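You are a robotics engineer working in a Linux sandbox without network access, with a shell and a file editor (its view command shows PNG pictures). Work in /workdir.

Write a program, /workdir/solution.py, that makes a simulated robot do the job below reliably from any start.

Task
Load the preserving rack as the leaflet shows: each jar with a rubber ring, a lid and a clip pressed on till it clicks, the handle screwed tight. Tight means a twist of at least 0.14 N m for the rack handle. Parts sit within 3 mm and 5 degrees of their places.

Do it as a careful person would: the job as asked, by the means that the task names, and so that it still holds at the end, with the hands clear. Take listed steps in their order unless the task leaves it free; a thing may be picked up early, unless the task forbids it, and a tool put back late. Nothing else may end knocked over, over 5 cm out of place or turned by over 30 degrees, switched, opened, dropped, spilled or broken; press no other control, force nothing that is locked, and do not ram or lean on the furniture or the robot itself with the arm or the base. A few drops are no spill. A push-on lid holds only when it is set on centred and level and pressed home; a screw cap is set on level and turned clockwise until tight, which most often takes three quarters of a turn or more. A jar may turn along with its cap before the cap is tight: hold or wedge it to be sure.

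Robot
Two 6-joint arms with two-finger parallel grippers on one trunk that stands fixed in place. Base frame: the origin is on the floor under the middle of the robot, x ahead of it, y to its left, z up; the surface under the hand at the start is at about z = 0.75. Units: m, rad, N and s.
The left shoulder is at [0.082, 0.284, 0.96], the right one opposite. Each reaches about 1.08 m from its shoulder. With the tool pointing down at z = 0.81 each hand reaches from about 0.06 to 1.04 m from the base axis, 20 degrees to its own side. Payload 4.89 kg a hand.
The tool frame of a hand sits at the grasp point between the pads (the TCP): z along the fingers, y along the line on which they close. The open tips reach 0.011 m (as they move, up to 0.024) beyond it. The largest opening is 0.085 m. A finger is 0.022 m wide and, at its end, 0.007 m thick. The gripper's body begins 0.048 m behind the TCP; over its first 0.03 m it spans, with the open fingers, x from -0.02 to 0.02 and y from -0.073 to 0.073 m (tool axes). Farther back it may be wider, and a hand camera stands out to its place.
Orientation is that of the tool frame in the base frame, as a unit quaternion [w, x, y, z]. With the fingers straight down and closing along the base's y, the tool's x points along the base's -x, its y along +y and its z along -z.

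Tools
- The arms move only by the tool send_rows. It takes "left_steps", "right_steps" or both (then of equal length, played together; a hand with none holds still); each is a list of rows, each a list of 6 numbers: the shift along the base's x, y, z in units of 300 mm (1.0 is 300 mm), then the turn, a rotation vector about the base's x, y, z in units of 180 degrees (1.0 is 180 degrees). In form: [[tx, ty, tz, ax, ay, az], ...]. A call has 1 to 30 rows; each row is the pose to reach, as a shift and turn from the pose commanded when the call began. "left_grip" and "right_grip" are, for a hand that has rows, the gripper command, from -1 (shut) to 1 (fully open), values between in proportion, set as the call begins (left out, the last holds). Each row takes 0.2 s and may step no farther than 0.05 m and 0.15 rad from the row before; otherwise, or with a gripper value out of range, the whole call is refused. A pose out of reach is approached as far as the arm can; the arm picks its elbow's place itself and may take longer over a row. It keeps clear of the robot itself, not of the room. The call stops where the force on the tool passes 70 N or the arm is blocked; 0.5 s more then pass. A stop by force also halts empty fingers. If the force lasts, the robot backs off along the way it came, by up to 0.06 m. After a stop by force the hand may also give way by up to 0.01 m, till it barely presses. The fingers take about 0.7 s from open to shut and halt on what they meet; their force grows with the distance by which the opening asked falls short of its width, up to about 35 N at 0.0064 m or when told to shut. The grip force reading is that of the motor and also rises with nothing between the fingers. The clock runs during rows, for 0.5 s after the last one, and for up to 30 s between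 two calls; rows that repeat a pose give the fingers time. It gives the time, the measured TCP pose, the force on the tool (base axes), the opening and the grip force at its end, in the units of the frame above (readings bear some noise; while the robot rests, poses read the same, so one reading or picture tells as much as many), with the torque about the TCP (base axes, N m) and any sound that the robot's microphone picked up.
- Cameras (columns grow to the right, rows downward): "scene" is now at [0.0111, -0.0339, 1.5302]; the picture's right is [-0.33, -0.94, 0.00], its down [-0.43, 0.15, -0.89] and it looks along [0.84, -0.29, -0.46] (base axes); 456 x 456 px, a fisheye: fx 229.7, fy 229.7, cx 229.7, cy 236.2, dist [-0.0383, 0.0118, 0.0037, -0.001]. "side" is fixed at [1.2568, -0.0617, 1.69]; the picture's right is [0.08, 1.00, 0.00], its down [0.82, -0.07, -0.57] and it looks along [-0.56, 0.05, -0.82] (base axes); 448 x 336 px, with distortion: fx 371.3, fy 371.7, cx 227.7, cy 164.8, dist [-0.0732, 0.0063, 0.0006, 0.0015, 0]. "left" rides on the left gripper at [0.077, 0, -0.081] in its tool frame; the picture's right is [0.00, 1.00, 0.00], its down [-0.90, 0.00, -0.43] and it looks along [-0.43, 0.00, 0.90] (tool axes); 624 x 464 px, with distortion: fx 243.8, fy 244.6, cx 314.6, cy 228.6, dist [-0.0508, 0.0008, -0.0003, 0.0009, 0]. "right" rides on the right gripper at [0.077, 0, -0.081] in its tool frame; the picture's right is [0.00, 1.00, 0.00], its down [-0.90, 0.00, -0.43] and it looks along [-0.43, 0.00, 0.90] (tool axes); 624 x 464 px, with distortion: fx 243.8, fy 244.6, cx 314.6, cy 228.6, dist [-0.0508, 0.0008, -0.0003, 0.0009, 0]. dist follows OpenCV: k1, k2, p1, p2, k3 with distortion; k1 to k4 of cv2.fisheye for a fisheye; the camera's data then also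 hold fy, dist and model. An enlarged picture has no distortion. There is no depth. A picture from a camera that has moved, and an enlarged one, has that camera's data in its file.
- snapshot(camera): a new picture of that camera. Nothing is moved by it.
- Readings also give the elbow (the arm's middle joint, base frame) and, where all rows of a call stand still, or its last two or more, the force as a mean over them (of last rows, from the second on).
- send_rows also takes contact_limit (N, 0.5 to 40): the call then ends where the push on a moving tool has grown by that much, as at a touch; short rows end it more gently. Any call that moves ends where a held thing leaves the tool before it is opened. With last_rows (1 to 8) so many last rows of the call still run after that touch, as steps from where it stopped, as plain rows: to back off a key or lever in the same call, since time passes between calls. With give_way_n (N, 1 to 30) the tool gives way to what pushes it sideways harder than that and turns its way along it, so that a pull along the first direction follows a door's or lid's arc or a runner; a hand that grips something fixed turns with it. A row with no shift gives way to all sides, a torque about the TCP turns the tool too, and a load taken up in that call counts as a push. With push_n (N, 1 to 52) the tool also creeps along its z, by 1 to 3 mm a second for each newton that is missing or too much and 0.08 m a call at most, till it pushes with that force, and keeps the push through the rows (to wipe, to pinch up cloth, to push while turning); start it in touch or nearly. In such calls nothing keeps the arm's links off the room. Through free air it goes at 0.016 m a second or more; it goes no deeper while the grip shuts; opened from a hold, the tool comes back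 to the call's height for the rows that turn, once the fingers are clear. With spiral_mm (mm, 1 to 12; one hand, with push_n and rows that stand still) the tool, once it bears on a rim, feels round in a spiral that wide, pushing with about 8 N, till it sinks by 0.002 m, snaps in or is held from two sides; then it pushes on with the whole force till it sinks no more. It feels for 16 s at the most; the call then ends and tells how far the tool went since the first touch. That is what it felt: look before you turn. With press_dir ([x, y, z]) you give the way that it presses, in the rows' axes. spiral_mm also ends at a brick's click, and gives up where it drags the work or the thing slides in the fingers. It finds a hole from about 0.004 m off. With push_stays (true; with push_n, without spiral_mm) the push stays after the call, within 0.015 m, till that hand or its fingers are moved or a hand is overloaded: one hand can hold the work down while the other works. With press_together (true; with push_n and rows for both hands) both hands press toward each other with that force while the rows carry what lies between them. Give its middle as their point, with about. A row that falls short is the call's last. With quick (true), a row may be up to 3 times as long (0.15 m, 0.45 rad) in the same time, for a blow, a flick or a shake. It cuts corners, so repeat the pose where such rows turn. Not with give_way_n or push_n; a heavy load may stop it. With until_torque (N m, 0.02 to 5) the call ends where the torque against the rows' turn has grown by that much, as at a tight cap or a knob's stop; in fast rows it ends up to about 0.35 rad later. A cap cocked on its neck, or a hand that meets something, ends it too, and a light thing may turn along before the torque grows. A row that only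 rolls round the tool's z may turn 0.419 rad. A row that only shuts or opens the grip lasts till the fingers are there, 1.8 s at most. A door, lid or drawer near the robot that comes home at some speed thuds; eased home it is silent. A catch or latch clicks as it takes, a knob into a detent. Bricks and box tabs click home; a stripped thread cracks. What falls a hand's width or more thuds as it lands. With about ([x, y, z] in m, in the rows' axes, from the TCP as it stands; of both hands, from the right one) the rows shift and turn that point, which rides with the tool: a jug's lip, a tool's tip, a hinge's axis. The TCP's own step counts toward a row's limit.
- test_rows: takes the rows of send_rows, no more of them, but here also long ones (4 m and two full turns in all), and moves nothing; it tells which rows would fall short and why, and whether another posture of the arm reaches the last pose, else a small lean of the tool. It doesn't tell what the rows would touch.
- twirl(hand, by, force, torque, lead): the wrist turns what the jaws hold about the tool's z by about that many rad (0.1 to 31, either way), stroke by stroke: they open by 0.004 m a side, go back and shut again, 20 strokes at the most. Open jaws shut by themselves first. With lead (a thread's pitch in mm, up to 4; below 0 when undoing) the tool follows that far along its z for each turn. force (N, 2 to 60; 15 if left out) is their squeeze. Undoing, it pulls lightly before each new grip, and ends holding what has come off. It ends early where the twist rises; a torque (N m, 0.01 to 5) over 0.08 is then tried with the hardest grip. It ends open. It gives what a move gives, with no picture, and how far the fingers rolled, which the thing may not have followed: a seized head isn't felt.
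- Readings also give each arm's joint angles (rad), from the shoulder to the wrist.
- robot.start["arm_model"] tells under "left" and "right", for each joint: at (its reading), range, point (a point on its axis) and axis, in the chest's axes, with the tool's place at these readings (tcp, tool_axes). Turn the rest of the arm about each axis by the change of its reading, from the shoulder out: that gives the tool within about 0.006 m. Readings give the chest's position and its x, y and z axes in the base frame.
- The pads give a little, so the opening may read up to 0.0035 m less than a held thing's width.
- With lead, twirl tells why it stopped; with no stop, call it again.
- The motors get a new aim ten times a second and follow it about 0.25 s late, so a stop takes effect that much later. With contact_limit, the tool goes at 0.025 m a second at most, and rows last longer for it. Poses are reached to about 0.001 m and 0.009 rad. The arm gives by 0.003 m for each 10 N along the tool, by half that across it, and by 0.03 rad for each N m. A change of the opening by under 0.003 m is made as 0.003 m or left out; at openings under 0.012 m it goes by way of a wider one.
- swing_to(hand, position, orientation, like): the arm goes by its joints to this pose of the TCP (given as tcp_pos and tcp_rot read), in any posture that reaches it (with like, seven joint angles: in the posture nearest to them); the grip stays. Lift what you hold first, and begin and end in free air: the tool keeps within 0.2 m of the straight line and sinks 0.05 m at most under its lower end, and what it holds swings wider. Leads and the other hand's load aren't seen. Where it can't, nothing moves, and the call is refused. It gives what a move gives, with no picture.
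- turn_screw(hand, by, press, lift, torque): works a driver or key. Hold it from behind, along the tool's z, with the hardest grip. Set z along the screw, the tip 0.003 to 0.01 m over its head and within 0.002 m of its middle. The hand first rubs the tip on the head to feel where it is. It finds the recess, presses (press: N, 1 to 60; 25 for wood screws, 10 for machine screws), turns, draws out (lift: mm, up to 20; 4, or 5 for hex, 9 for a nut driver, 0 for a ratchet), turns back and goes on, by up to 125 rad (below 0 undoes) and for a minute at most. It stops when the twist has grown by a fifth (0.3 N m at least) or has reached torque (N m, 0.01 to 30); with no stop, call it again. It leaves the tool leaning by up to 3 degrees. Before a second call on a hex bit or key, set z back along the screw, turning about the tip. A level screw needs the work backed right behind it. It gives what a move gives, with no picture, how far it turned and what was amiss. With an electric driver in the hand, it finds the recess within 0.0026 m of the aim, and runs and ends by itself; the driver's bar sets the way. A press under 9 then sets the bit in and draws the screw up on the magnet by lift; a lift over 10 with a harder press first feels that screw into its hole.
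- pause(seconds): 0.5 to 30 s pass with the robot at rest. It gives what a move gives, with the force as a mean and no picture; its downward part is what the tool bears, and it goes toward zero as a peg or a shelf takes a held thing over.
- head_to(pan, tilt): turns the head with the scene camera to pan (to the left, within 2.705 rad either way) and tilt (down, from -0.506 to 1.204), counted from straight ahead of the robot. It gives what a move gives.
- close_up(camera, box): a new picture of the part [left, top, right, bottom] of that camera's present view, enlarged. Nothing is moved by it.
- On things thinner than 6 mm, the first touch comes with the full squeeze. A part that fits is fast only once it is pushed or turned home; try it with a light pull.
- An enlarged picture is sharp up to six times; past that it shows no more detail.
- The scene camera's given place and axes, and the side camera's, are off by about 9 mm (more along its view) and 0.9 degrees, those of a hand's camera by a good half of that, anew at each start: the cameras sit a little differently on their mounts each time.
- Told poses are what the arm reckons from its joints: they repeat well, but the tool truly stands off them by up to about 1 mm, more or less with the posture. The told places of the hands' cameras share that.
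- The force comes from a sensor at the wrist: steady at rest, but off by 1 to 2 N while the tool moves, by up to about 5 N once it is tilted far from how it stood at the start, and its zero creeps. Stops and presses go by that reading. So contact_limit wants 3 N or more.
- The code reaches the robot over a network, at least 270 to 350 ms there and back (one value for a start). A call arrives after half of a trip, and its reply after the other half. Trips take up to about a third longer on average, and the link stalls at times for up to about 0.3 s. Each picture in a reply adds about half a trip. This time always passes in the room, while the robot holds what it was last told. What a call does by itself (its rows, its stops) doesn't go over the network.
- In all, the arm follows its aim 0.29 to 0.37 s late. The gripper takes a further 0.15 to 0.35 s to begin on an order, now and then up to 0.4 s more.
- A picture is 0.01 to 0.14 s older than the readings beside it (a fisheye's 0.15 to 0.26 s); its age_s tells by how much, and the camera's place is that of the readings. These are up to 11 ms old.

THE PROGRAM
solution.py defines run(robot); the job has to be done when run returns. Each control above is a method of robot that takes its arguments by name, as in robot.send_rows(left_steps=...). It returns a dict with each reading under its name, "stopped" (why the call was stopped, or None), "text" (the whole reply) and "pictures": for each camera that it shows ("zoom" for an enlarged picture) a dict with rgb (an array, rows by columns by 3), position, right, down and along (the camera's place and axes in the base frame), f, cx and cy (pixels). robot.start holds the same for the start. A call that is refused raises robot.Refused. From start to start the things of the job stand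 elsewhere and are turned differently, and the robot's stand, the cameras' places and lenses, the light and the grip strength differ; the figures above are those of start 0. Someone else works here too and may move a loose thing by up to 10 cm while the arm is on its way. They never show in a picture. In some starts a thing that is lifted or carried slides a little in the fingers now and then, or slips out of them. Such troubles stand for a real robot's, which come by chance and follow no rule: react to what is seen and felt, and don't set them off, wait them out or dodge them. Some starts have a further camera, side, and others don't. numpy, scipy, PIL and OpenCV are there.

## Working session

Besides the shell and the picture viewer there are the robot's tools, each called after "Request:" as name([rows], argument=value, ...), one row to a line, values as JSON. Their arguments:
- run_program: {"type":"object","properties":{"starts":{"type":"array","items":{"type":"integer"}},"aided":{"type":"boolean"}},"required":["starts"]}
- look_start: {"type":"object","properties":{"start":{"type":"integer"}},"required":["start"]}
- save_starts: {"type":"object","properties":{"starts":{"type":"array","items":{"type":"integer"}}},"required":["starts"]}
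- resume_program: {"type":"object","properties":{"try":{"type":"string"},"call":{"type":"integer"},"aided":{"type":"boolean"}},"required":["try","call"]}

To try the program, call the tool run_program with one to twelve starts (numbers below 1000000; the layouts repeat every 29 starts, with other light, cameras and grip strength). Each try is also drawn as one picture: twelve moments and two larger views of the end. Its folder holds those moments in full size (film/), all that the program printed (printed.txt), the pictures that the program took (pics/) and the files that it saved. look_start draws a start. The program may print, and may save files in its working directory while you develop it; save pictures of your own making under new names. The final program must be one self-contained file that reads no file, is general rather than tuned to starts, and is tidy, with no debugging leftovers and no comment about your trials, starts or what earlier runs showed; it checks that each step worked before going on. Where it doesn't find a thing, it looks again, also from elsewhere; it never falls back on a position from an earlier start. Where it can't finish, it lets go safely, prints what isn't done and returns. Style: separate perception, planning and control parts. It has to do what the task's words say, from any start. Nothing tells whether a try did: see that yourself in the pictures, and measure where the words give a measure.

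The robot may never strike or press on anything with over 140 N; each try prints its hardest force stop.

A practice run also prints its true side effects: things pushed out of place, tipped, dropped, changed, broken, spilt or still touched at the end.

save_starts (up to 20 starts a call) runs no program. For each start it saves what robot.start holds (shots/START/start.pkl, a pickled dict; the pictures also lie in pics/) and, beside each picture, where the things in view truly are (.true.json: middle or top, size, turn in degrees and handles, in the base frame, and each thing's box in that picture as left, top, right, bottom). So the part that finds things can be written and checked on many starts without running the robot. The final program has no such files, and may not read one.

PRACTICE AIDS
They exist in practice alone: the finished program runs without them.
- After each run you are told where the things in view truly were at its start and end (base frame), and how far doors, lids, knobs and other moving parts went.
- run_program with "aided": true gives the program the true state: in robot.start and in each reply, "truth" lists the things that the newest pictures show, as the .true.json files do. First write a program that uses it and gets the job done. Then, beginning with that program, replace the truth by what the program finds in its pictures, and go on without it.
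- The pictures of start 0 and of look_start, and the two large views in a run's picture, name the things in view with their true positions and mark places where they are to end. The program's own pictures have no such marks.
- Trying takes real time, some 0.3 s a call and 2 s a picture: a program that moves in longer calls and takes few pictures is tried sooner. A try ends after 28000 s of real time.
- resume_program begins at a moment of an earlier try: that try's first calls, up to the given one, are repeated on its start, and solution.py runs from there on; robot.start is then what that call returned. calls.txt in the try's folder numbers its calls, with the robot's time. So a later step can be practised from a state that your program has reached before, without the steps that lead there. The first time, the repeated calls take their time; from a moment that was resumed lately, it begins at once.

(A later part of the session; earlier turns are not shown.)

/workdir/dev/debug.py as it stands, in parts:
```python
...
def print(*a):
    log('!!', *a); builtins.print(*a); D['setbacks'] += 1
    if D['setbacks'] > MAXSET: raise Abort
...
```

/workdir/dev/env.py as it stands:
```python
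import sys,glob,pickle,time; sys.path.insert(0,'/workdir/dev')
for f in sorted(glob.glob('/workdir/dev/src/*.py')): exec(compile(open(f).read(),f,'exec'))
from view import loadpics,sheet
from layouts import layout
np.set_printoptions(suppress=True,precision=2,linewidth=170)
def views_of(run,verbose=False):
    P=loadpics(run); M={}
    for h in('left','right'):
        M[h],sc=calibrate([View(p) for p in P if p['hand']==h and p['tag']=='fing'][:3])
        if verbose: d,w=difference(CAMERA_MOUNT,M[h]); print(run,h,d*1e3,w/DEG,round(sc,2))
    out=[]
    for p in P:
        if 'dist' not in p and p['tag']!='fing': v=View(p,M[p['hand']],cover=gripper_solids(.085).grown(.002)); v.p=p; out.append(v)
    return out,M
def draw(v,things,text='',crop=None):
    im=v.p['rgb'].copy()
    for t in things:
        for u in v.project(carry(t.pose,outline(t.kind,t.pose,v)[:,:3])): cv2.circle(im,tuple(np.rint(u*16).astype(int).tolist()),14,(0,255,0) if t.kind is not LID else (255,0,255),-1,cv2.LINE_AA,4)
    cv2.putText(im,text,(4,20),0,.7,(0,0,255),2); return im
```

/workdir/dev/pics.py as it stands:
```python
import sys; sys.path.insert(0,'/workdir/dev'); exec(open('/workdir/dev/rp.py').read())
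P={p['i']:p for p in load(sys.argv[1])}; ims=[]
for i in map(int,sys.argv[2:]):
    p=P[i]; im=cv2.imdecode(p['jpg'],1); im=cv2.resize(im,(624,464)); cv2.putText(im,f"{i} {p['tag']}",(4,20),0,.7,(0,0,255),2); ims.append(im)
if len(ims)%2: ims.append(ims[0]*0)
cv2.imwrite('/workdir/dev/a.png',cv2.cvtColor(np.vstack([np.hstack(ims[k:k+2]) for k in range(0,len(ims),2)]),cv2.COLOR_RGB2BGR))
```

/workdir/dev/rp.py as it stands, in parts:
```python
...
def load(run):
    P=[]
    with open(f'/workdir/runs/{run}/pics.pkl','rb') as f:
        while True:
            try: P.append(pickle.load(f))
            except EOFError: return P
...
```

```bash
cd /workdir; sed -n 1,140p runs/016_start30/log.txt | cut -c1-190
```

```text
   2.7 calib left True d[0.8 0.4 4.3] r0.7
   8.1 calib right True d[-1.1 -0.1  4.2] r0.4
  14.5 survey p17 cpu25 ((-0.29, 0.08), False) 
          jar (835.0,84.9,804.0) t0 s0.68 
          jar (754.8,84.8,804.0) t0 s0.76 
          jar (914.8,84.8,804.3) t0 s0.64 
          handle (674.5,-80.4,881.6) t0 s0.68 
          ring (754.8,-250.8,770.5) t0 s0.91 
          ring (674.6,-250.7,770.5) t0 s0.91 
          ring (915.1,-250.8,770.5) t0 s0.90 
          ring (834.9,-250.8,770.5) t0 s0.90 
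          clip (616.6,-7.2,764.1) t91 s0.68
  47.5 survey p20 cpu9 ((-1.0, -0.25), False) 
          lid (668.4,-388.1,768.5) t0 s0.85 
          lid (924.1,-394.2,768.5) t0 s0.80 
          lid (854.2,-405.2,768.5) t0 s0.80 
          lid (834.2,-335.2,768.5) t0 s0.72
  65.4 survey p26 cpu14 ((0.04, 1.0), False) 
          jar (565.6,202.4,776.8) t89 s0.42 
          clip (939.1,142.5,769.0) t90 s0.65 
          clip (849.7,218.7,769.0) t90 s0.52 
          clip (931.4,206.1,769.0) t90 s0.41
  92.2   again p27 True jar (754.8,84.7,804.0) t0 s0.64 d[-0.  -0.1  0. ] r0.0 err[-0.2 -0.3  0. ] tt0
  92.2 MOVE jar 1 #35 wall270 right grip 0 (754.8,84.7,828.4) t0 y180 to place c-0.1
 100.0   feel (754.8,84.7,828.4) t0 y180 short -0.0 0.9N off [-0.2 -0. ]
 103.7   hold True 53.9
 108.7   held p28 True s0.64 d[-0.6  0.2  1.2] r0.3 err[-0.9 -0.6  0.7] tt0
 108.7   mark p29 True d[-0.4 -0.6  0. ] r0.0 
 114.4     # 45 send_rows  [876.2 -34.8 833.7] F [0.5, 0.2, -2.2] w 0.0539 stopped in row 11 (right hand): the force on the tool changed by as much as was asked; the commanded pose now 
 114.4   feel (875.6,-34.5,832.4) t1 y180 short 1.3 0.5N off [ 0.6 -0.3]
 119.8   seated p30 s0.68 d[ 1.5 -0.3  0. ] t0.0 err[-0.3  0.2  0. ] tt0
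 122.8   again p31 True jar (835.1,84.5,804.0) t0 s0.56 d[ 0.1 -0.3  0. ] r0.0 err[ 0.1 -0.5  0. ] tt0
 122.8 MOVE jar 2 #51 wall309 right grip 3 (834.0,84.5,829.7) t8 y180 to place c-0.1
 133.7   feel (834.0,84.5,829.7) t8 y180 short 0.1 0.6N off [-0.1 -0.6]
 137.5   hold True 53.9
 142.9   held p32 True s0.56 d[-1.1 -0.4  1.1] r0.4 err[-0.6 -0.1  1.1] tt0
 142.9   mark p33 True d[0.  0.3 0. ] r0.1 
 148.6     # 64 send_rows  [ 874.9 -126.   834.8] F [0.6, 0.3, -2.6] w 0.0539 stopped in row 11 (right hand): the force on the tool changed by as much as was asked; the commanded pose now 
 148.6   feel (874.9,-126.4,834.0) t8 y180 short 0.8 0.5N off [-0.   0.4]
 154.0   seated p34 s0.64 d[0.7 0.5 0. ] t0.0 err[0.  0.2 0. ] tt0
 164.9   again p35 True jar (914.8,84.5,804.0) t0 s0.58 d[-0.  -0.3 -0.3] r0.3 err[-0.2 -0.5  0. ] tt0
 164.9 MOVE jar 3 #71 wall355 left grip 3 (913.7,84.5,829.7) t8 y180 to place c-0.2
 173.3   feel (913.7,84.5,829.7) t8 y180 short -0.6 0.6N off [ 0.5 -0.4]
 176.9   hold True 53.9
 181.9   held p36 True s0.58 d[-1.  -0.2  0.9] r0.9 err[-1.4 -0.3  0.8] tt0
 181.9   mark p37 True d[ 0.1 -0.4  0. ] r0.2 
 187.8     # 81 send_rows  [783.2 -34.5 834.9] F [0.7, -0.3, -2.6] w 0.0539 stopped in row 11 (left hand): the force on the tool changed by as much as was asked; the commanded pose now l
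 187.8   feel (783.2,-34.6,833.5) t9 y180 short 1.4 0.4N off [-0.   0.1]
 193.2   seated p38 s0.62 d[ 1.6 -0.2  0. ] t0.0 err[-0.1 -0.5  0. ] tt0
 197.4   again p39 True jar (564.6,204.9,776.3) t90 s0.61 d[-1.   2.5 -0.5] r1.4 err[-1.4 -0.1  0.3] tt90
 197.4 MOVE jar 4 #87 wall393 left grip 10 (555.9,205.0,782.8) t30 y179 to aside(480.0,100.0,792.0) t0 c10.5
 205.3   feel (555.9,205.0,782.8) t30 y179 short -0.0 0.1N off [ 0.1 -0.8]
 209.1   hold True 53.9
 216.9   held p40 True s0.61 d[ 0.6 -0.8  0.1] r0.3 err[ 0.2 -1.   1. ] tt0
 222.1     # 96 send_rows  [485.9 100.3 802.1] F [-0.3, 0.5, -0.2] w 0.0539 stopped in row 11 (left hand): the force on the tool changed by as much as was asked; the commanded pose now l
 223.4   feel (486.1,100.1,800.7) t60 y180 short 1.9 0.5N off [-0.3  0.3]
 231.0   again p41 True jar (478.8,100.4,792.0) t0 s0.72 d[-0.9  0.1 -1.9] r0.3 err[-1.2 -0.6  0. ] tt0
 231.0 MOVE jar 4 #101 wall421 left grip 3 (477.7,100.7,817.7) t8 y165 to place c-0.1
 238.8   feel (477.7,100.7,817.7) t8 y165 short -0.4 0.2N off [-0. -0.]
 242.5   hold True 52.8
 244.3     # 106 send_rows  [477.7 101.  852.8] F [0.8, 0.3, -0.2] w 0.042 stopped in row 4 (left hand): the held thing left the tool; the commanded pose is now the measured one
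 244.3 !! jar 4: the jar slipped out of the fingers
 248.0 survey p43 cpu2 ((-1, 1), True) 
          jar (477.9,101.1,792.0) t0 s0.83
 252.9   again p44 True jar (479.0,101.2,792.0) t0 s0.74 d[1.1 0.1 0. ] r0.0 err[-0.  -0.8  0. ] tt0
 252.9 MOVE jar 4 #112 wall442 left grip 1 (479.0,101.2,816.4) t0 y180 to place c-0.0
 260.0   feel (479.0,101.2,816.4) t0 y180 short -0.0 0.6N off [-0.4  0.4]
 263.8   hold True 53.9
 270.4   held p45 True s0.74 d[-0.4  0.5  0.8] r0.8 err[-1.4 -0.6  0.6] tt0
 270.4   mark p46 True d[0.2 0.5 0. ] r0.5 
 276.1     # 122 send_rows  [ 783.2 -127.   833.6] F [0.4, 0.0, -2.0] w 0.0539 stopped in row 11 (left hand): the force on the tool changed by as much as was asked; the commanded pose now l
 276.1   feel (783.3,-126.6,832.8) t1 y180 short 0.8 0.3N off [-0.1 -0.4]
 281.8   seated p47 s0.73 d[0.2 0.5 0. ] t0.0 err[-0.2 -0.   0. ] tt0
 292.3   again p48 True ring (674.7,-250.2,770.5) t0 s0.91 d[0.  0.4 0. ] r0.0 err[-0.3 -0.2  0.5] tt0
 294.6   again p49 True ring (674.6,-250.1,770.5) t0 s0.90 d[-0.1  0.1  0. ] r0.0 err[-0.4 -0.1  0.5] tt0
 294.6 MOVE ring 1 #131 wall481 right grip 1 (674.6,-273.3,793.5) t0 y180 to place c-0.5
 302.4     # 133 send_rows  [ 674.2 -272.5  793.3] F [1.1, -0.9, 0.3] w 0.015 stopped in row 18 (right hand): the force on the tool changed by as much as was asked; the commanded pose now 
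 302.4   feel (674.6,-273.3,793.5) t0 y180 short -0.2 1.0N off [-0.4  0.8]
 305.5   hold True 6.6
 310.8   held p50 True s0.90 d[0.  1.5 0.9] r0.5 err[-0.3 -0.4  0.8] tt0
 310.8   mark p51 True d[-0. -0.  0.] r0.0 err[-0.3  0.2  0. ] tt0
 316.2     # 141 send_rows  [876.3 -58.5 875.9] F [0.5, -0.4, 0.7] w 0.0066 stopped in row 10 (right hand): the force on the tool changed by as much as was asked; the commanded pose now 
 316.2   feel (876.2,-58.7,874.4) t0 y-180 short 1.5 0.5N off [0.1 0.2]
 322.5   seated p52 s0.86 d[-0.4 -0.8  0. ] t0.0 err[-0.7  0.3  0.5] tt0
 325.3   again p53 True ring (914.7,-250.4,770.5) t0 s0.90 d[-0.4  0.3  0. ] r0.0 err[-0.3 -0.4  0.5] tt0
 327.6   again p54 True ring (914.8,-250.3,770.5) t0 s0.90 d[0.1 0.1 0. ] r0.0 err[-0.2 -0.3  0.5] tt0
 327.6 MOVE ring 2 #149 wall532 right grip 1 (914.8,-273.5,793.5) t0 y180 to place c-0.8
 335.5     # 151 send_rows  [ 914.6 -273.9  793.5] F [0.9, 0.1, 0.7] w 0.0157 stopped in row 18 (right hand): the force on the tool changed by as much as was asked; the commanded pose now 
 335.5   feel (914.8,-273.5,793.5) t0 y180 short 0.0 0.9N off [-0.2 -0.4]
 338.4   hold True 6.6
 342.6   held p55 True s0.90 d[-0.7  0.   1.1] r2.0 err[-0.1  0.2  0.6] tt0
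 342.6   mark p56 True d[-0.  -0.2  0. ] r0.0 err[-0. -0.  0.] tt0
 347.8     # 159 send_rows  [ 877.  -149.9  875.7] F [0.8, -0.9, 1.4] w 0.0066 stopped in row 9 (right hand): the force on the tool changed by as much as was asked; the commanded pose now l
 347.8   feel (877.1,-149.9,874.1) t1 y-178 short 1.6 2.0N off [-0.1  0. ]
 353.6   seated p57 s0.83 d[ 0.1 -0.8  0. ] t0.0 err[0.  0.2 0.5] tt0
 356.3   again p58 True ring (834.9,-250.5,770.5) t0 s0.90 d[0.1 0.3 0. ] r0.0 err[-0.1 -0.5  0.5] tt0
 358.6   again p59 True ring (834.5,-250.2,770.5) t0 s0.89 d[-0.5  0.3  0. ] r0.0 err[-0.5 -0.2  0.5] tt0
 358.6 MOVE ring 3 #167 wall580 right grip 1 (834.4,-273.4,793.5) t0 y180 to place c-0.7
 366.5     # 169 send_rows  [ 833.9 -273.6  793.5] F [1.2, -0.7, 0.6] w 0.0143 stopped in row 18 (right hand): the force on the tool changed by as much as was asked; the commanded pose now 
 366.5   feel (834.4,-273.4,793.5) t0 y180 short 0.0 1.0N off [-0.5 -0.2]
 369.4   hold True 6.6
 374.3     # 173 send_rows  [784.4 -57.6 905.6] F [1.0, 0.0, 0.4] w 0.0 stopped in row 10 (right hand): the held thing left the tool; the commanded pose is now the measured one
 374.3 !! ring 3: the ring slipped out of the fingers
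 377.6   seated p60 s0.85 d[-0.2 -0.8  0. ] t0.0 err[-0.5  0.4  0.5] tt0
 380.0   seated p61 s0.82 d[-0.1 -0.7  0. ] t0.0 err[-0.1  0.3  0.5] tt0
 382.8   seated p63 s0.76 d[-3.3 -2.8  5.7] t9.4 err[-0.4 -0.4  0.2] tt14
 382.8   seated p64 None
 382.8 survey p66 cpu2 ((-1, 1), True) 
          ring (781.8,-37.4,848.2) t13 s0.82
 390.9   again p67 True ring (754.6,-250.3,770.5) t0 s0.89 d[-0.2  0.5  0. ] r0.0 err[-0.4 -0.3  0.5] tt0
 390.9 MOVE ring 3 #186 wall624 right grip 1 (754.6,-273.5,793.5) t0 y180 to place c2.7
 399.5     # 188 send_rows  [ 755.3 -273.5  793.4] F [0.3, -0.1, 1.3] w 0.0147 stopped in row 18 (right hand): the force on the tool changed by as much as was asked; the commanded pose now 
 399.5   feel (754.6,-273.5,793.5) t0 y180 short -0.1 0.7N off [ 0.7 -0. ]
 402.4   hold True 6.6
 408.4   held p68 True s0.89 d[-0.5 -0.   1.2] r3.4 err[-0.7  0.   1.5] tt0
 408.4   mark p69 True d[0.3 0.4 0. ] r0.0 err[ 0.2 -0.1  0. ] tt0
 408.4 !! ring 3: the ring can't be put there as it is held
 413.4   held p70 True s0.89 d[ 0.6 -0.5 -1.2] r2.6 err[-0.2 -0.4 -0.5] tt3
 418.2     # 198 send_rows  [460.9  86.2 774.5] F [0.8, -0.9, 0.6] w 0.0066 stopped in row 10 (right hand): the force on the tool changed by as much as was asked; the commanded pose now 
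 418.2   feel (461.0,87.0,774.4) t0 y124 short 0.1 0.7N off [-0.1 -0.8]
 426.3   seated p71 s0.86 d[-0.4 -0.8  0. ] t0.0 err[-0.7  0.3  0.5] tt0
 428.7   seated p72 s0.82 d[-0.1 -0.6  0. ] t0.0 err[-0.1  0.4  0.5] tt0
 439.2   again p73 True ring (479.5,99.5,751.5) t0 s0.87 d[-0.4  0.3 -0.1] r60.0 err[-0.5 -0.5  0.5] tt0
 439.2 MOVE ring 3 #207 wall682 left grip 1 (479.5,76.3,774.5) t0 y180 to place c2.9
 447.4     # 209 send_rows  [479.7  76.6 774. ] F [0.2, -0.5, 0.7] w 0.015 stopped in row 18 (left hand): the force on the tool changed by as much as was asked; the commanded pose now l
 447.4   feel (479.5,76.3,774.5) t0 y180 short -0.5 0.7N off [0.2 0.3]
 450.3   hold True 6.6
 456.1   held p74 True s0.87 d[ 0.5  0.4 -0.1] r3.7 err[-0.4 -0.5  0.9] tt2
 456.1   mark p75 True d[-0.1 -0.4  0. ] r0.0 err[ 0.2 -0.5  0. ] tt0
 461.7     # 217 send_rows  [764.3 -47.  875.1] F [0.7, -0.5, 1.5] w 0.0066 stopped in row 9 (left hand): the force on the tool changed by as much as was asked; the commanded pose now li
 461.7   feel (764.0,-46.9,874.0) t3 y122 short 1.1 1.6N off [ 0.3 -0.1]
 467.8   seated p76 s0.60 d[ 0.  -0.2 10.9] t11.0 err[-0.8  0.3  1.4] tt12
 467.8 !! ring 3: it does not sit well
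 472.6   again p77 False ring (785.2,-34.7,854.4) t11 s0.60 d[0. 0. 0.] r0.0 err[-0.8  0.3  1.4] tt12
 472.6 !! ring 3: the ring is no longer where it was
 483.2   seated p79 s0.62 d[ 0.5 -0.6 11.3] t9.9 err[-0.4 -0.1  1.8] tt12
 483.2   seated p80 None
 483.2 survey p80 cpu0 ((-1, 1), True)
 489.0   seated p82 s0.63 d[ 0.5 -0.4  9.8] t9.7 err[-0.3  0.1  0.3] tt12
 489.0   seated p83 None
```

```bash
cd /workdir; awk '$1>205 && $1<380' runs/016_start39/log.txt | cut -c1-165; echo; awk '$1>975 && $1<1100' runs/016_start42/log.txt | cut -c1-165
```

```text
 206.3   seated p42 s0.67 d[1.6 0.2 0. ] t0.0 err[ 0.2 -0.4  0. ] tt0
 216.6 survey p44 cpu5 ((-0.29, 0.08), True) 
 225.4   again p45 True jar (583.6,-95.5,792.0) t0 s0.74 d[ 0.1 -0.1  0. ] r0.0 err[ 0.6 -0.5  0. ] tt0
 225.4 MOVE jar 4 #100 wall434 right grip 0 (583.6,-95.5,816.4) t0 y90 to place c-0.6
 233.9   feel (583.6,-95.5,816.4) t0 y90 short -0.2 0.6N off [ 0.6 -0. ]
 237.5   hold True 54.1
 242.2   held p46 True s0.74 d[0.9 0.5 1.4] r1.7 err[0.9 0.5 1.6] tt0
 242.2   mark p47 False d[0. 0. 0.] r0.0 
 246.5     # 110 send_rows  [ 783.2 -126.8  854.3] F [0.6, 0.4, -2.5] w 0.0541 stopped in row 4 (right hand): the force on the tool changed by as much as was asked; 
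 246.5   feel (783.1,-127.2,831.9) t0 y88 short 22.4 1.4N off [0.1 0.4]
 249.2   held p48 True s0.74 d[0.  0.3 0.2] r0.8 err[0.7 0.8 1.1] tt0
 249.2   mark p49 False d[0. 0. 0.] r0.0 
 253.7     # 116 send_rows  [ 783.3 -127.9  854.6] F [0.1, -0.4, -0.8] w 0.0541 stopped in row 4 (right hand): the force on the tool changed by as much as was asked;
 253.7   feel (783.0,-127.5,831.8) t0 y87 short 22.8 1.6N off [ 0.3 -0.4]
 256.5   held p50 True s0.74 d[ 0.3 -0.6 -0. ] r0.3 err[1.  0.2 1.9] tt1
 256.5   mark p51 False d[0. 0. 0.] r0.0 
 260.9     # 122 send_rows  [ 782.6 -127.1  854.2] F [-0.1, 0.2, -1.4] w 0.0541 stopped in row 4 (right hand): the force on the tool changed by as much as was asked;
 260.9   feel (782.8,-127.0,831.8) t0 y87 short 22.4 1.3N off [-0.2 -0.1]
 262.2 !! jar 4: the jar does not go down
 265.7   held p52 True s0.74 d[-1.4 -0.8 -0.1] r3.2 err[ 0.  -1.2  1.1] tt1
 267.9   held p53 False s0.74 d[0. 0. 0.] r0.0 err[-0.2 -0.3  0.6] tt2
 271.6     # 129 send_rows  [538.9   1.2 853.7] F [-0.2, -1.5, -2.1] w 0.0541 stopped in row 1 (right hand): the force on the tool changed by as much as was asked; t
 271.6   feel (539.5,1.5,814.8) t3 y87 short 38.9 33.9N off [-0.6 -0.3]
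 274.4   held p54 False s0.74 d[0. 0. 0.] r0.0 err[ 0.2 -0.4  0.6] tt3
 278.0     # 134 send_rows  [539.3   1.4 853.8] F [0.3, -1.2, 0.3] w 0.0541 stopped in row 1 (right hand): the force on the tool changed by as much as was asked; the
 278.0   feel (539.5,1.5,814.8) t3 y87 short 39.0 26.3N off [-0.2 -0.1]
 280.7   held p55 False s0.74 d[0. 0. 0.] r0.0 err[-0.  -0.3  0.9] tt3
 284.2     # 139 send_rows  [539.8   0.6 853.4] F [-0.3, -0.8, -0.4] w 0.0541 stopped in row 1 (right hand): the force on the tool changed by as much as was asked; t
 284.2   feel (539.5,1.5,814.8) t3 y87 short 38.6 27.8N off [ 0.3 -0.9]
 291.8 survey p57 cpu12 ((-1, 1), True) 
 306.6   again p58 True jar (652.1,49.4,811.0) t1 s0.68 d[-3.3 -0.2  3.6] r1.5 err[ 0.1 -0.6  2. ] tt0
 306.6 MOVE jar 4 #146 wall576 right grip 1 (652.4,49.4,835.5) t1 y180 to place c-0.5
 314.9   feel (652.4,49.4,835.5) t1 y180 short -0.1 0.4N off [0.8 0.7]
 318.8   hold True 52.8
 324.3   held p59 True s0.68 d[ 1.   0.4 -0.4] r1.0 err[ 0.8 -0.1  1.7] tt1
 324.3   mark p60 False d[0. 0. 0.] r0.0 
 330.4   feel (784.0,-126.8,833.8) t1 y-179 short -3.3 2.6N off [0.6 1. ]
 337.0   seated p61 s0.65 d[ 0.2  0.4 -3.7] t0.3 err[ 0.9 -0.4  1.3] tt0
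 337.0 !! jar 4: it does not sit well
 340.1   again p62 True jar (784.6,-126.0,804.0) t0 s0.71 d[ 0.7  0.4 -1.3] r90.0 err[1.6 0.  0. ] tt0
 340.1 MOVE jar 4 #162 wall621 right grip 1 (784.6,-126.0,828.4) t0 y-150 to place c-50.3
 349.1   feel (784.6,-126.0,828.4) t0 y-150 short -0.4 0.5N off [ 0.7 -0.2]
 352.9   hold True 53.1
 356.1   held p63 True s0.71 d[-0.2 -1.1  1.7] r0.7 err[ 1.1 -0.4  2. ] tt0
 356.1   mark p64 False d[0. 0. 0.] r0.0 
 362.2     # 172 send_rows  [ 784.4 -126.2  828.2] F [-0.3, -0.1, -1.5] w 0.0531 stopped in row 11 (right hand): the force on the tool changed by as much as was aske
 362.2   feel (784.5,-125.7,831.5) t0 y-151 short -3.3 1.3N off [-0.1 -0.5]
 367.8   seated p65 s0.64 d[ 0.8 -0.3 -3.7] t0.8 err[ 1.5 -1.   1.3] tt0
 367.8 !! jar 4: it does not sit well
 370.7   again p66 True jar (784.6,-126.8,804.0) t0 s0.71 d[ 0.   0.2 -1.3] r90.0 err[ 1.6 -0.8  0. ] tt0
 370.7 MOVE jar 4 #178 wall661 right grip 0 (784.6,-126.8,828.4) t0 y-150 to place c-50.3

 976.6   again p111 True clip (542.2,1.4,770.4) t0 s0.47 d[1.9 2.1 2.7] r179.9 err[0.2 0.4 0.4] tt0
 976.6 MOVE clip 4 #422 wall1533 left grip 3 (540.2,-0.6,804.4) t8 y-135 to place c0.3
 984.1   feel (540.2,-0.6,804.4) t8 y-135 short 0.5 0.3N off [-0.4 -0.1]
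 987.3   hold True 22.0
 992.9   held p112 True s0.47 d[-1.6  0.1  0.3] r3.2 err[0.8 0.3 0.9] tt5
 992.9   mark p113 False d[0. 0. 0.] r0.0 err[-85.   24.6   0.5] tt0
 999.3   feel (781.1,-126.2,887.3) t11 y-179 short -5.7 1.3N off [0.5 0.2]
1001.8     # 433 send_rows 15 [ 782.1 -125.5  844.3] F [3.1, 1.5, 8.5] w 0.022
1004.3     # 434 send_rows 24 [ 784.8 -125.3  833.1] F [10.3, 1.7, 17.4] w 0.022
1006.8     # 435 send_rows 32 [ 786.6 -123.6  817. ] F [20.7, 2.3, 26.8] w 0.022
1009.2     # 436 send_rows 41 [ 786.8 -123.8  816.4] F [14.2, 5.6, 42.6] w 0.022
1011.7     # 437 send_rows 50 [ 786.5 -124.2  815.5] F [14.3, 5.9, 50.8] w 0.022
1019.6 !! clip 4: it did not click
1023.7   held p114 True s0.47 d[0.6 0.1 1.3] r3.4 err[ 0.9 -0.1  0.4] tt3
1029.3     # 446 send_rows  [538.9  -1.  803.3] F [0.1, -0.1, 1.2] w 0.022 stopped in row 12 (left hand): the force on the tool changed by as much as was asked; the 
1029.3   feel (538.4,-1.0,803.0) t8 y-179 short 0.3 1.2N off [ 0.5 -0. ]
1044.4   seated p115 None
1044.4 !! lid 4: it is not to be seen in its place
1051.6 survey p119 cpu2 ((-1, 1), True)
1059.6 survey p122 cpu2 ((-0.29, 0.08), True)
1066.1 survey p123 cpu0 ((-1.0, -0.25), True)
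1074.8 survey p124 cpu0 ((0.04, 1.0), True)
1074.8 !! lid 4: no lid is in sight and within reach
1084.0 survey p126 cpu1 ((-0.29, 0.08), True) 
1092.2   again p127 False lid (909.7,-184.2,779.0) t20 s0.56 d[0. 0. 0.] r0.0 err[ 43.7 -34.2 -72. ] tt0
1092.2 !! lid 4: the lid is no longer where it was
1095.8 survey p129 cpu1 ((-1, 1), True) 
```

```bash
cd /workdir; grep -E "slide|RESULT|-- " runs/021_start37/log.txt | cut -c1-230 | head -60; tail -22 runs/016_start41/log.txt | cut -c1-260
```

```text
1123.5 -- 0 off [-2.3 -0.2] foot [   3.5    1.5 -134.5] 0.61
1160.7 RESULT 0 False 2 35
1163.9 -- 1 off [1.4 1.8] foot [   1.3    0.1 -132.5] 0.59
1173.5 slide [  1.8   1.1 -13.4] [-7.2 -6.3  1.6] []
1173.5 RESULT 1 True 1 7
1176.7 -- 2 off [-0.6  1.4] foot [   2.5    0.6 -132.9] 0.61
1214.0 RESULT 0 False 2 35
1217.2 -- 3 off [ 0.7 -1.3] foot [   2.4    0.7 -131.7] 0.62
1226.9 slide [ 1.9 -1.1 -7.7] [-1.  -1.3  2.6] []
1233.9 slide [ -0.3  -0.2 -14.6] [-0.7 -2.9  2.4] []
1233.9 RESULT 1 True 2 14
1237.1 -- 4 off [-0.8 -0.3] foot [   3.     0.1 -131.7] 0.63
1246.9 RESULT 0 True 1 7
1250.1 -- 5 off [ 0.  -1.7] foot [   2.8   -0.2 -131.8] 0.61
1259.8 slide [ 1.4 -1.7 -7.7] [-1.3 -1.2  2.7] []
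1266.8 slide [-0.6  1.7 -7.5] [ 1.1 -0.9  2.1] []
1273.8 slide [ -1.2  -2.5 -14.6] [ 1.7 -6.2  1. ] []
1273.8 RESULT 1 True 3 21
1276.9 -- 6 off [-1.   1.8] foot [   2.3    1.4 -131.4] 0.61
1287.9 RESULT 0 True 1 8
1291.1 -- 7 off [-0.5  1.4] foot [   1.7    0.5 -131.2] 0.62
1300.9 slide [ 1.2  2.1 -8.1] [-1.3 -1.9  2.6] []
1307.9 slide [-1.6  4.  -8.1] [1.  0.1 2.7] []
1314.9 slide [  0.3   2.6 -15.4] [ 9.3 -4.4  2.8] []
1314.9 RESULT 1 True 3 21
1318.0 -- 8 off [1.  1.1] foot [  -0.1    0.8 -130.3] 0.63
1320.9 RESULT 0 True 0 0
1324.0 -- 9 off [0.4 1.2] foot [   0.1    0.6 -130.3] 0.63
1326.9 RESULT 1 True 0 0
1330.0 -- 10 off [-0.  -1.2] foot [  -0.3    0.3 -130.7] 0.62
1332.9 RESULT 0 True 0 0
1336.1 -- 11 off [-2.4  0.2] foot [   0.8   -0.6 -130.9] 0.61
1338.8 RESULT 1 True 0 0
1342.0 -- 12 off [ 1.9 -0.5] foot [   0.2   -0.4 -130.7] 0.61
1344.8 RESULT 0 True 0 0
1348.2 -- 13 off [-1.2 -0.3] foot [   0.1   -0.8 -130.5] 0.61
1351.1 RESULT 1 True 0 0
1354.2 -- 14 off [1.3 2. ] foot [   0.3    0.7 -130.6] 0.62
1357.1 RESULT 0 True 0 0
1360.3 -- 15 off [-1.  -0.1] foot [   0.1   -0.4 -130.3] 0.61
1363.1 RESULT 1 True 0 0
1366.3 -- 16 off [-1.5 -1.4] foot [   0.2   -0.8 -130.5] 0.6
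1403.9 RESULT 0 True 2 35
1407.1 -- 17 off [-1.7 -1.5] foot [   0.6   -0.5 -129.5] 0.61
1410.0 RESULT 1 True 0 0
1413.2 -- 18 off [1.6 0.4] foot [  -0.1   -0.5 -129.6] 0.61
1416.1 RESULT 0 True 0 0
1419.3 -- 19 off [-0.9  0.2] foot [  -0.8   -0.8 -130. ] 0.61
1422.2 RESULT 1 True 0 0
1100.2     # 466 send_rows  [828.1 -78.8 919.6] F [-0.3, 0.6, -0.1] w 0.0281 stopped in row 7 (right hand): the force on the tool changed by as much as was asked; the commanded pose now l
1102.7     # 467 send_rows  [832.6 -82.9 919.7] F [-0.5, 0.4, 0.0] w 0.0281 stopped in row 8 (right hand): the force on the tool changed by as much as was asked; the commanded pose now l
1105.1     # 468 send_rows  [833.7 -77.5 919.3] F [-0.7, 0.3, -0.1] w 0.0281 stopped in row 7 (right hand): the force on the tool changed by as much as was asked; the commanded pose now l
1107.5     # 469 send_rows  [830.7 -83.  919.5] F [-0.7, 0.1, -0.1] w 0.0281 stopped in row 8 (right hand): the force on the tool changed by as much as was asked; the commanded pose now l
1110.0     # 470 send_rows  [834.4 -79.2 919.7] F [-0.7, 0.1, -0.2] w 0.0281 stopped in row 7 (right hand): the force on the tool changed by as much as was asked; the commanded pose now l
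1112.3     # 471 send_rows  [835.1 -82.1 919.3] F [-0.6, 0.7, -0.1] w 0.0281 stopped in row 7 (right hand): the force on the tool changed by as much as was asked; the commanded pose now l
1114.7     # 472 send_rows  [831.9 -80.7 919.4] F [0.4, 0.1, -0.3] w 0.0281 stopped in row 7 (right hand): the force on the tool changed by as much as was asked; the commanded pose now l
1117.1     # 473 send_rows  [832.9 -76.4 919.4] F [-0.4, 0.6, 0.1] w 0.0281 stopped in row 8 (right hand): the force on the tool changed by as much as was asked; the commanded pose now l
1119.8     # 474 send_rows  [829.  -82.5 919.5] F [-0.1, 0.1, -0.2] w 0.0281 stopped in row 8 (right hand): the force on the tool changed by as much as was asked; the commanded pose now l
1122.3     # 475 send_rows  [830.6 -78.1 919.4] F [-0.5, 0.1, -0.6] w 0.0281 stopped in row 8 (right hand): the force on the tool changed by as much as was asked; the commanded pose now l
1124.7     # 476 send_rows  [834.7 -77.7 919.5] F [-0.2, 0.0, -0.3] w 0.0281 stopped in row 8 (right hand): the force on the tool changed by as much as was asked; the commanded pose now l
1127.2     # 477 send_rows  [831.5 -84.  919.5] F [-0.7, 0.1, 0.2] w 0.0281 stopped in row 7 (right hand): the force on the tool changed by as much as was asked; the commanded pose now l
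1129.6     # 478 send_rows  [834.6 -81.7 919.2] F [-0.5, 0.5, -0.6] w 0.0281 stopped in row 8 (right hand): the force on the tool changed by as much as was asked; the commanded pose now l
1129.6   stud top 7.4 -> 6.3 #478 off [ 3.2 -1.8]
1132.7   held p116 True s0.64 d[0.4 0.4 0.9] r2.0 
1132.7   mark p117 True d[ 0.4 -0.   0. ] r0.1 
1138.2     # 484 send_rows  [831.4 -79.8 912.2] F [-0.6, 0.4, -0.4] w 0.0281 stopped in row 8 (right hand): the force on the tool changed by as much as was asked; the commanded pose now l
1138.2   feel (831.0,-80.3,912.0) t0 y180 short 0.2 0.8N off [0.4 0.5]
1195.0     # 485 twirl  [831.4 -80.4 910.8] F [-0.6, 0.2, -0.2] w 0.0416 fingers rolled: 13.998 fingers rolled: 13.998
1256.9     # 486 twirl  [831.  -79.7 909.4] F [0.2, 0.3, -0.6] w 0.0413 fingers rolled: 10.769 stopped: the twist at the wrist rose to the torque asked for fingers rolled: 10.769 stopped: the twist at the wrist rose to the torque asked for
1261.5   seated p118 s0.62 d[0.4 0.3 0. ] t0.0 
1267.4 !! The rack is loaded.
```

```bash
cd /workdir; awk '$1>520 && $1<700' runs/016_start42/log.txt | cut -c1-150 | head -70; echo; awk '$1>205 && $1<232' runs/016_start40/log.txt | cut -c1-170; grep -h "did not get hold of the ring" -B5 runs/016_start{37,40}/log.txt | cut -c1-170
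```

```text
 525.4   seated p78 s0.80 d[0.7 0.1 0. ] t0.0 err[-0.9 -1.5  0.5] tt0
 529.6   again p79 True lid (801.5,-426.5,765.5) t25 s0.84 d[ 1.4 -1.  -0.2] r3.7 err[-0.5 -0.5 -1.5] tt23
 529.6 MOVE lid 4 #238 wall856 right grip 4 (801.6,-432.8,783.0) t11 y-89 to place c0.1
 537.2   feel (801.6,-432.8,783.0) t11 y-89 short -0.2 0.4N off [0.4 0.3]
 541.2   hold True 53.5
 546.6   held p80 True s0.84 d[-0.3  0.3  0.8] r1.5 err[-0.1 -0.9  0.5] tt0
 546.6   mark p81 True d[0.2 0.3 0. ] r0.0 err[-0.8  0.3  0. ] tt0
 552.6     # 248 send_rows  [ 783.6 -124.5  869.2] F [1.3, 0.0, 1.0] w 0.0535 stopped in row 11 (right hand): the force on the tool changed by as much
 552.6   feel (783.7,-124.6,869.1) t14 y-55 short 0.1 1.4N off [-0.1  0.1]
 558.4   seated p82 s0.82 d[-0.2  0.3  0. ] t0.0 err[-1.  -0.4  0.5] tt0
 563.3   again p83 True clip (590.2,-136.9,757.0) t90 s0.65 d[ 0.7 -1.6 -7.1] r16.2 err[-0.8  0.1  0. ] tt90
 573.5   again p84 True clip (587.9,-137.1,757.0) t90 s0.59 d[-2.3 -0.3  0. ] r0.1 err[-3.1 -0.1  0. ] tt90
 573.5 MOVE clip 1 #257 wall908 right grip 12 (559.8,-125.9,778.0) t30 y158 to aside(540.0,0.0,770.4) t0 c10.5
 582.0   feel (559.8,-125.9,778.0) t30 y158 short -0.6 0.6N off [ 0.3 -0. ]
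 585.3   hold True 22.0
 593.5   held p85 True s0.59 d[-1.6  0.2 -3.5] r2.9 err[-1.  -0.7 -1.1] tt3
 597.6     # 266 send_rows  [554.  -14.2 831.2] F [-1.4, -0.1, -0.9] w 0.022 stopped in row 5 (right hand): the force on the tool changed by as much a
 597.6   feel (554.8,-13.6,804.9) t57 y136 short 26.3 0.5N off [-0.8 -0.6]
 600.7   held p86 True s0.59 d[-1.1  1.2 -2.2] r2.7 err[-2.2  0.3 -3.6] tt1
 605.3     # 271 send_rows  [554.8 -13.6 824. ] F [-1.2, 0.2, -0.8] w 0.022 stopped in row 7 (right hand): the force on the tool changed by as much as
 605.3   feel (554.8,-13.5,808.1) t54 y135 short 15.9 0.5N off [-0.  -0.1]
 608.4   held p87 True s0.59 d[-0.2  0.2 -1. ] r0.2 err[-2.1  0.5 -3.8] tt2
 613.2     # 276 send_rows  [556.  -13.7 821.2] F [-1.3, -0.3, -0.3] w 0.022 stopped in row 7 (right hand): the force on the tool changed by as much a
 613.2   feel (555.0,-13.8,809.0) t54 y135 short 12.2 1.1N off [1.  0.1]
 615.1 !! clip 1: the clip does not go down
 616.5   held p88 True s0.59 d[ 0.6 -0.9 -1.2] r2.2 err[-2.1  0.1 -2.9] tt6
 620.9     # 281 send_rows  [554.6 -15.  828.4] F [-1.4, 0.5, -0.9] w 0.022 stopped in row 6 (right hand): the force on the tool changed by as much as
 620.9   feel (555.3,-14.2,809.5) t56 y135 short 18.9 0.4N off [-0.7 -0.8]
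 624.0   held p89 True s0.59 d[ 0.2 -0.  -1.1] r1.4 err[-2.1  0.6 -3.5] tt4
 628.3     # 286 send_rows  [555.5 -14.7 830. ] F [-1.3, 0.6, -1.2] w 0.022 stopped in row 6 (right hand): the force on the tool changed by as much as
 628.3   feel (555.6,-15.0,810.1) t58 y135 short 19.9 0.7N off [-0.1  0.3]
 631.4   held p90 True s0.59 d[-0.1 -0.2  1.3] r1.7 err[-2.  -0.1 -1.8] tt3
 636.1     # 291 send_rows  [554.6 -13.7 824.5] F [-0.8, 0.3, -0.8] w 0.022 stopped in row 7 (right hand): the force on the tool changed by as much as
 636.1   feel (555.0,-13.9,809.4) t56 y135 short 15.1 0.3N off [-0.4  0.2]
 648.2 survey p92 cpu23 ((-1, 1), True) 
 683.9   again p93 True clip (551.3,1.1,770.4) t0 s0.53 d[-0.4 -0.7  0. ] r0.1 err[-0.7  0.1  0.4] tt0
 683.9 MOVE clip 1 #301 wall1095 right grip 3 (553.5,-0.7,804.4) t8 y-39 to place c0.3
 691.6   feel (553.5,-0.7,804.4) t8 y-39 short 0.2 0.6N off [-0.4 -0.7]
 695.0   hold True 22.0

 208.8   seated p46 s0.71 d[ 0.7 -0.   0. ] t0.0 err[-0.6  0.6  0. ] tt0
 212.8   again p47 True jar (962.8,132.5,804.0) t0 s0.50 d[-1.1  1.5  0. ] r0.0 err[-1.2  0.5  0. ] tt0
 212.8 MOVE jar 4 #98 wall422 left grip 5 (960.3,132.5,830.7) t16 y180 to place c1.0
 220.3     # 100 send_rows  [952.7 131.7 854.4] F [0.1, -1.2, 1.5] w 0.0672 stopped in row 11 (left hand): the force on the tool changed by as much as was asked; the comm
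 220.3   feel (960.3,132.5,830.7) t16 y180 short 24.9 1.2N off [-7.6 -0.8]
 222.2 !! jar 4: the fingers met something on the way to the jar
 224.4   again p48 False jar (962.8,132.5,804.0) t0 s0.50 d[0. 0. 0.] r0.0 err[ -9.2 -60.5   0. ] tt0
 224.4 !! jar 4: the jar is no longer where it was
 228.4 survey p50 cpu5 ((-1, 1), True) 
 329.9 MOVE ring 1 #152 wall559 right grip 1 (755.5,-322.6,793.0) t1 y-180 to place c-0.7
 337.9     # 154 send_rows  [ 755.9 -322.4  793.3] F [0.0, -0.6, 1.3] w 0.0151 stopped in row 18 (right hand): the force on the tool changed by as much as was asked; the 
 337.9   feel (755.5,-322.6,793.0) t1 y-180 short 0.3 1.3N off [0.4 0.2]
 339.7     # 155 send_rows  [ 755.9 -322.5  793.3] F [0.0, -0.3, 0.5] w 0.0 stopped in row 1 (right hand): the held thing left the tool; the commanded pose is now the mea
 341.1   hold False 0.0
 345.3 !! ring 1: the fingers did not get hold of the ring
--
 341.7 MOVE ring 3 #159 wall580 right grip 1 (862.8,-250.6,793.4) t1 y90 to place c-0.6
 349.8     # 161 send_rows  [ 862.9 -250.8  793.4] F [-0.7, 0.0, 0.7] w 0.0144 stopped in row 18 (right hand): the force on the tool changed by as much as was asked; the 
 349.8   feel (862.8,-250.6,793.4) t1 y90 short 0.0 1.6N off [ 0.1 -0.2]
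 352.3     # 162 send_rows  [ 862.8 -250.7  795.6] F [1.2, -0.1, 0.5] w 0.0 stopped in row 1 (right hand): the held thing left the tool; the commanded pose is now the mea
 353.7   hold False 0.0
 357.7 !! ring 3: the fingers did not get hold of the ring
```

```bash
cd /workdir/dev; cat > /tmp/t.py <<'E'
exec(open('/workdir/dev/rp.py').read())
for p in load('016_start42'):
    if p['i']>=80 and p['i']<118:
        print(p['i'],p['tag'],p['hand'],[(np.round(np.array(t['centre'])*1e3).astype(int).tolist(),t['tilt']) for t in p['truth'] if t['name']=='glass lid' and t['centre'][0]<.81 and t['centre'][1]<-.08])
E
python3 /tmp/t.py | cut -c1-150; awk '$1>695 && $1<985' ../runs/016_start42/log.txt | grep -v "  #" | cut -c1-130
```

```text
80 held right [([784, -125, 887], 0)]
81 mark right [([784, -125, 887], 0)]
82 seated right [([785, -125, 851], 0)]
83 again right [([785, -125, 851], 0)]
84 again right [([785, -125, 851], 0)]
85 held right [([785, -125, 851], 0)]
86 held right [([785, -125, 851], 0)]
87 held right [([785, -125, 851], 0)]
88 held right [([785, -125, 851], 0)]
89 held right [([785, -125, 851], 0)]
90 held right [([785, -125, 851], 0)]
91 survey left [([785, -125, 851], 0)]
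92 survey left [([785, -125, 851], 0)]
93 again right [([785, -125, 851], 0)]
94 held right [([785, -125, 851], 0)]
95 mark right [([785, -125, 851], 0)]
96 again left [([785, -125, 851], 0)]
97 held left [([785, -125, 851], 0)]
98 again right [([785, -125, 851], 0)]
99 held right [([785, -125, 851], 0)]
100 mark right [([785, -125, 851], 0)]
101 again left [([785, -125, 851], 0)]
102 held left [([785, -125, 851], 0)]
103 again left [([785, -125, 851], 0)]
104 held left [([785, -125, 851], 0)]
105 mark left [([785, -125, 851], 0)]
106 again left [([785, -125, 851], 0)]
107 held left [([785, -125, 851], 0)]
108 held left [([785, -125, 851], 0)]
109 again left [([785, -125, 851], 0)]
110 held left [([785, -125, 851], 0)]
111 again left [([785, -125, 851], 0)]
112 held left []
113 mark left []
114 held left []
115 seated right []
116 survey right []
117 survey right []
 705.4   held p94 True s0.53 d[-1.3  0.5 -0.4] r1.0 err[-0.3 -0.2 -0.3] tt0
 705.4   mark p95 True d[-0.8  0.5  0. ] r0.0 err[-1.9 -0.7  0.5] tt0
 711.6   feel (874.0,-33.1,888.2) t8 y180 short 0.1 1.1N off [0.4 0.3]
 737.0   again p96 True clip (846.4,241.4,769.0) t90 s0.55 d[ 0.4 -0.1  0. ] r0.6 err[0.4 0.4 0. ] tt90
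 737.0 MOVE clip 2 #323 wall1179 left grip 22 (841.9,240.6,785.5) t30 y-170 to aside(540.0,0.0,770.4) t0 c10.8
 745.8   feel (841.9,240.6,785.5) t30 y-170 short 0.3 0.6N off [-0.3 -0.3]
 749.9   hold True 63.3
 758.0   held p97 True s0.55 d[ 0.6 -0.  -0.5] r2.3 err[0.5 0.3 1.6] tt2
 763.4   feel (556.0,-0.3,776.5) t58 y178 short 1.7 1.1N off [ 0.1 -0.5]
 777.4   again p98 True clip (539.4,-1.4,770.4) t0 s0.46 d[-0.8 -0.8 -1.7] r179.3 err[-0.6 -0.4  0.4] tt0
 777.4 MOVE clip 2 #337 wall1237 right grip 0 (539.4,-1.4,803.1) t0 y179 to place c-0.3
 785.8   feel (539.4,-1.4,803.1) t0 y179 short 0.1 0.3N off [-0.7 -0.1]
 789.0   hold True 22.0
 795.1   held p99 True s0.46 d[-0.  -0.7  0.2] r1.8 err[-1.  -1.1  0.5] tt0
 795.1   mark p100 True d[-0.4  0.6  0. ] r0.0 err[-0.9 -1.3  0.5] tt0
 801.3   feel (875.9,-126.4,886.2) t1 y-179 short 0.9 1.2N off [-0.   0.4]
 829.0   again p101 True clip (785.6,188.9,769.0) t90 s0.64 d[-0.9  0.4  0. ] r0.2 err[-0.4  0.9  0. ] tt90
 829.0 MOVE clip 3 #359 wall1314 left grip 22 (789.1,186.0,785.5) t30 y-39 to aside(540.0,0.0,770.4) t0 c11.7
 836.5   feel (789.1,186.0,785.5) t30 y-39 short -0.3 0.2N off [-0.   0.5]
 840.4   hold True 63.3
 848.8   held p102 True s0.64 d[-0.3 -0.2 -1.3] r1.1 err[-0.5 -0.5 -1.7] tt0
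 854.6   feel (540.4,16.9,776.0) t60 y-91 short -1.1 1.3N off [ 0.4 -0.4]
 862.6   again p103 True clip (541.3,0.8,770.4) t0 s0.58 d[0.9 1.2 1. ] r0.8 err[0.3 0.8 0.4] tt0
 862.6 MOVE clip 3 #372 wall1354 left grip 0 (541.3,0.8,803.1) t0 y-89 to place c0.0
 870.9   feel (541.3,0.8,803.1) t0 y-89 short 0.0 1.2N off [0.1 0. ]
 874.1   hold True 22.0
 881.1   held p104 True s0.58 d[-1.1  0.1  0.5] r1.6 err[ 0.3 -0.4  0.1] tt1
 881.1   mark p105 True d[0.9 1.4 0. ] r0.0 err[-0.  -0.1  0.5] tt0
 887.2   feel (786.8,-34.0,885.7) t1 y-180 short 1.2 1.7N off [-0.4  0.4]
 909.1   again p106 True clip (926.6,244.6,769.0) t90 s0.64 d[-0.3  0.5  0. ] r0.1 err[0.6 1.6 0. ] tt90
 909.1 MOVE clip 4 #393 wall1446 left grip 16 (927.3,224.6,787.8) t0 y-88 to aside(540.0,0.0,757.0) t90 c15.9
 917.9   feel (927.3,224.6,787.8) t0 y-88 short 0.0 1.0N off [0.5 0.1]
 921.2   hold True 22.0
 928.1   held p107 True s0.64 d[ -3.4  -0.1 -11.5] r21.9 err[-1.8  0.2  2.9] tt69
 931.1   held p108 True s0.64 d[ 4.   0.1 -2. ] r0.9 err[0.8 0.4 0.1] tt92
 936.6   feel (509.4,-1.5,781.0) t22 y-179 short 0.6 1.8N off [-0.1  0.1]
 942.6   again p109 True clip (537.8,-0.1,757.0) t90 s0.63 d[-2.1 -0.3 -0.6] r1.8 err[-1.2 -0.1  0. ] tt90
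 942.6 MOVE clip 4 #408 wall1492 left grip 12 (507.5,-1.0,778.0) t30 y-178 to aside(540.0,0.0,770.4) t0 c10.5
 950.1   feel (507.5,-1.0,778.0) t30 y-178 short 0.6 0.2N off [-0.3 -0.1]
 953.4   hold True 22.0
 961.4   held p110 True s0.63 d[-1.2 -0.7 -4.3] r2.4 err[-1.  -0.7 -3.1] tt0
 968.5   feel (555.6,14.8,806.2) t58 y-135 short -2.8 1.0N off [ 0.5 -0.8]
 976.6   again p111 True clip (542.2,1.4,770.4) t0 s0.47 d[1.9 2.1 2.7] r179.9 err[0.2 0.4 0.4] tt0
 976.6 MOVE clip 4 #422 wall1533 left grip 3 (540.2,-0.6,804.4) t8 y-135 to place c0.3
 984.1   feel (540.2,-0.6,804.4) t8 y-135 short 0.5 0.3N off [-0.4 -0.1]
```

```bash
cd /workdir/dev; cat > /tmp/t.py <<'E'
exec(open('/workdir/dev/rp.py').read())
for p in load('016_start42'):
    if p['i'] in (111,112,113,115,116,120,125,126):
        print(p['i'],p['tag'],p['hand'],[(t['name'][:8],np.round(np.array(t['centre'])*1e3).astype(int).tolist(),t['tilt']) for t in p['truth'] if t['name'] in('glass lid','rubber ring')])
E
python3 /tmp/t.py | cut -c1-450; grep -E "^ ?9(8|9)[0-9]\." ../runs/016_start42/log.txt | cut -c1-200; ls ../runs/016_start42/; python3 pics.py 016_start42 112 113 116 117 120 121
```

```text
111 again left [('rubber r', [877, -32, 843], 0), ('glass li', [876, -32, 851], 0), ('rubber r', [785, -125, 843], 0), ('glass li', [878, -125, 851], 0), ('rubber r', [877, -125, 843], 0), ('glass li', [785, -125, 851], 0), ('rubber r', [785, -34, 843], 0), ('glass li', [786, -33, 851], 0)]
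112 held left [('rubber r', [948, -46, 843], 0), ('glass li', [948, -46, 851], 0), ('rubber r', [869, -150, 843], 0), ('glass li', [961, -138, 851], 0), ('rubber r', [960, -138, 843], 0), ('glass li', [869, -150, 851], 0), ('rubber r', [858, -59, 843], 0), ('glass li', [858, -59, 851], 0)]
113 mark left [('rubber r', [948, -46, 843], 0), ('glass li', [948, -46, 851], 0), ('rubber r', [869, -150, 843], 0), ('glass li', [961, -138, 851], 0), ('rubber r', [960, -138, 843], 0), ('glass li', [869, -150, 851], 0), ('rubber r', [858, -59, 843], 0), ('glass li', [858, -59, 851], 0)]
115 seated right [('rubber r', [944, -47, 843], 0), ('glass li', [944, -47, 851], 0), ('rubber r', [865, -151, 843], 0), ('glass li', [957, -139, 851], 0), ('rubber r', [956, -139, 843], 0), ('glass li', [866, -150, 851], 0), ('rubber r', [854, -60, 843], 0), ('glass li', [855, -59, 851], 0)]
116 survey right [('rubber r', [944, -47, 843], 0), ('glass li', [944, -47, 851], 0), ('rubber r', [865, -151, 843], 0), ('glass li', [957, -139, 851], 0), ('rubber r', [956, -139, 843], 0), ('glass li', [866, -150, 851], 0), ('rubber r', [854, -60, 843], 0), ('glass li', [855, -59, 851], 0)]
120 survey right [('rubber r', [944, -47, 843], 0), ('glass li', [944, -47, 851], 0), ('rubber r', [865, -151, 843], 0), ('glass li', [957, -139, 851], 0), ('rubber r', [956, -139, 843], 0), ('glass li', [866, -150, 851], 0), ('rubber r', [854, -60, 843], 0), ('glass li', [855, -59, 851], 0)]
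125 survey right [('rubber r', [944, -47, 843], 0), ('glass li', [944, -47, 851], 0), ('rubber r', [865, -151, 843], 0), ('glass li', [957, -139, 851], 0), ('rubber r', [956, -139, 843], 0), ('glass li', [866, -150, 851], 0), ('rubber r', [854, -60, 843], 0), ('glass li', [855, -59, 851], 0)]
126 survey right [('rubber r', [944, -47, 843], 0), ('glass li', [944, -47, 851], 0), ('rubber r', [865, -151, 843], 0), ('glass li', [957, -139, 851], 0), ('rubber r', [956, -139, 843], 0), ('glass li', [866, -150, 851], 0), ('rubber r', [854, -60, 843], 0), ('glass li', [855, -59, 851], 0)]
 984.1   feel (540.2,-0.6,804.4) t8 y-135 short 0.5 0.3N off [-0.4 -0.1]
 987.3   hold True 22.0
 992.9   held p112 True s0.47 d[-1.6  0.1  0.3] r3.2 err[0.8 0.3 0.9] tt5
 992.9   mark p113 False d[0. 0. 0.] r0.0 err[-85.   24.6   0.5] tt0
 999.3   feel (781.1,-126.2,887.3) t11 y-179 short -5.7 1.3N off [0.5 0.2]
calls.txt
film
film.png
log.txt
pics.pkl
printed.txt
solution.py
```

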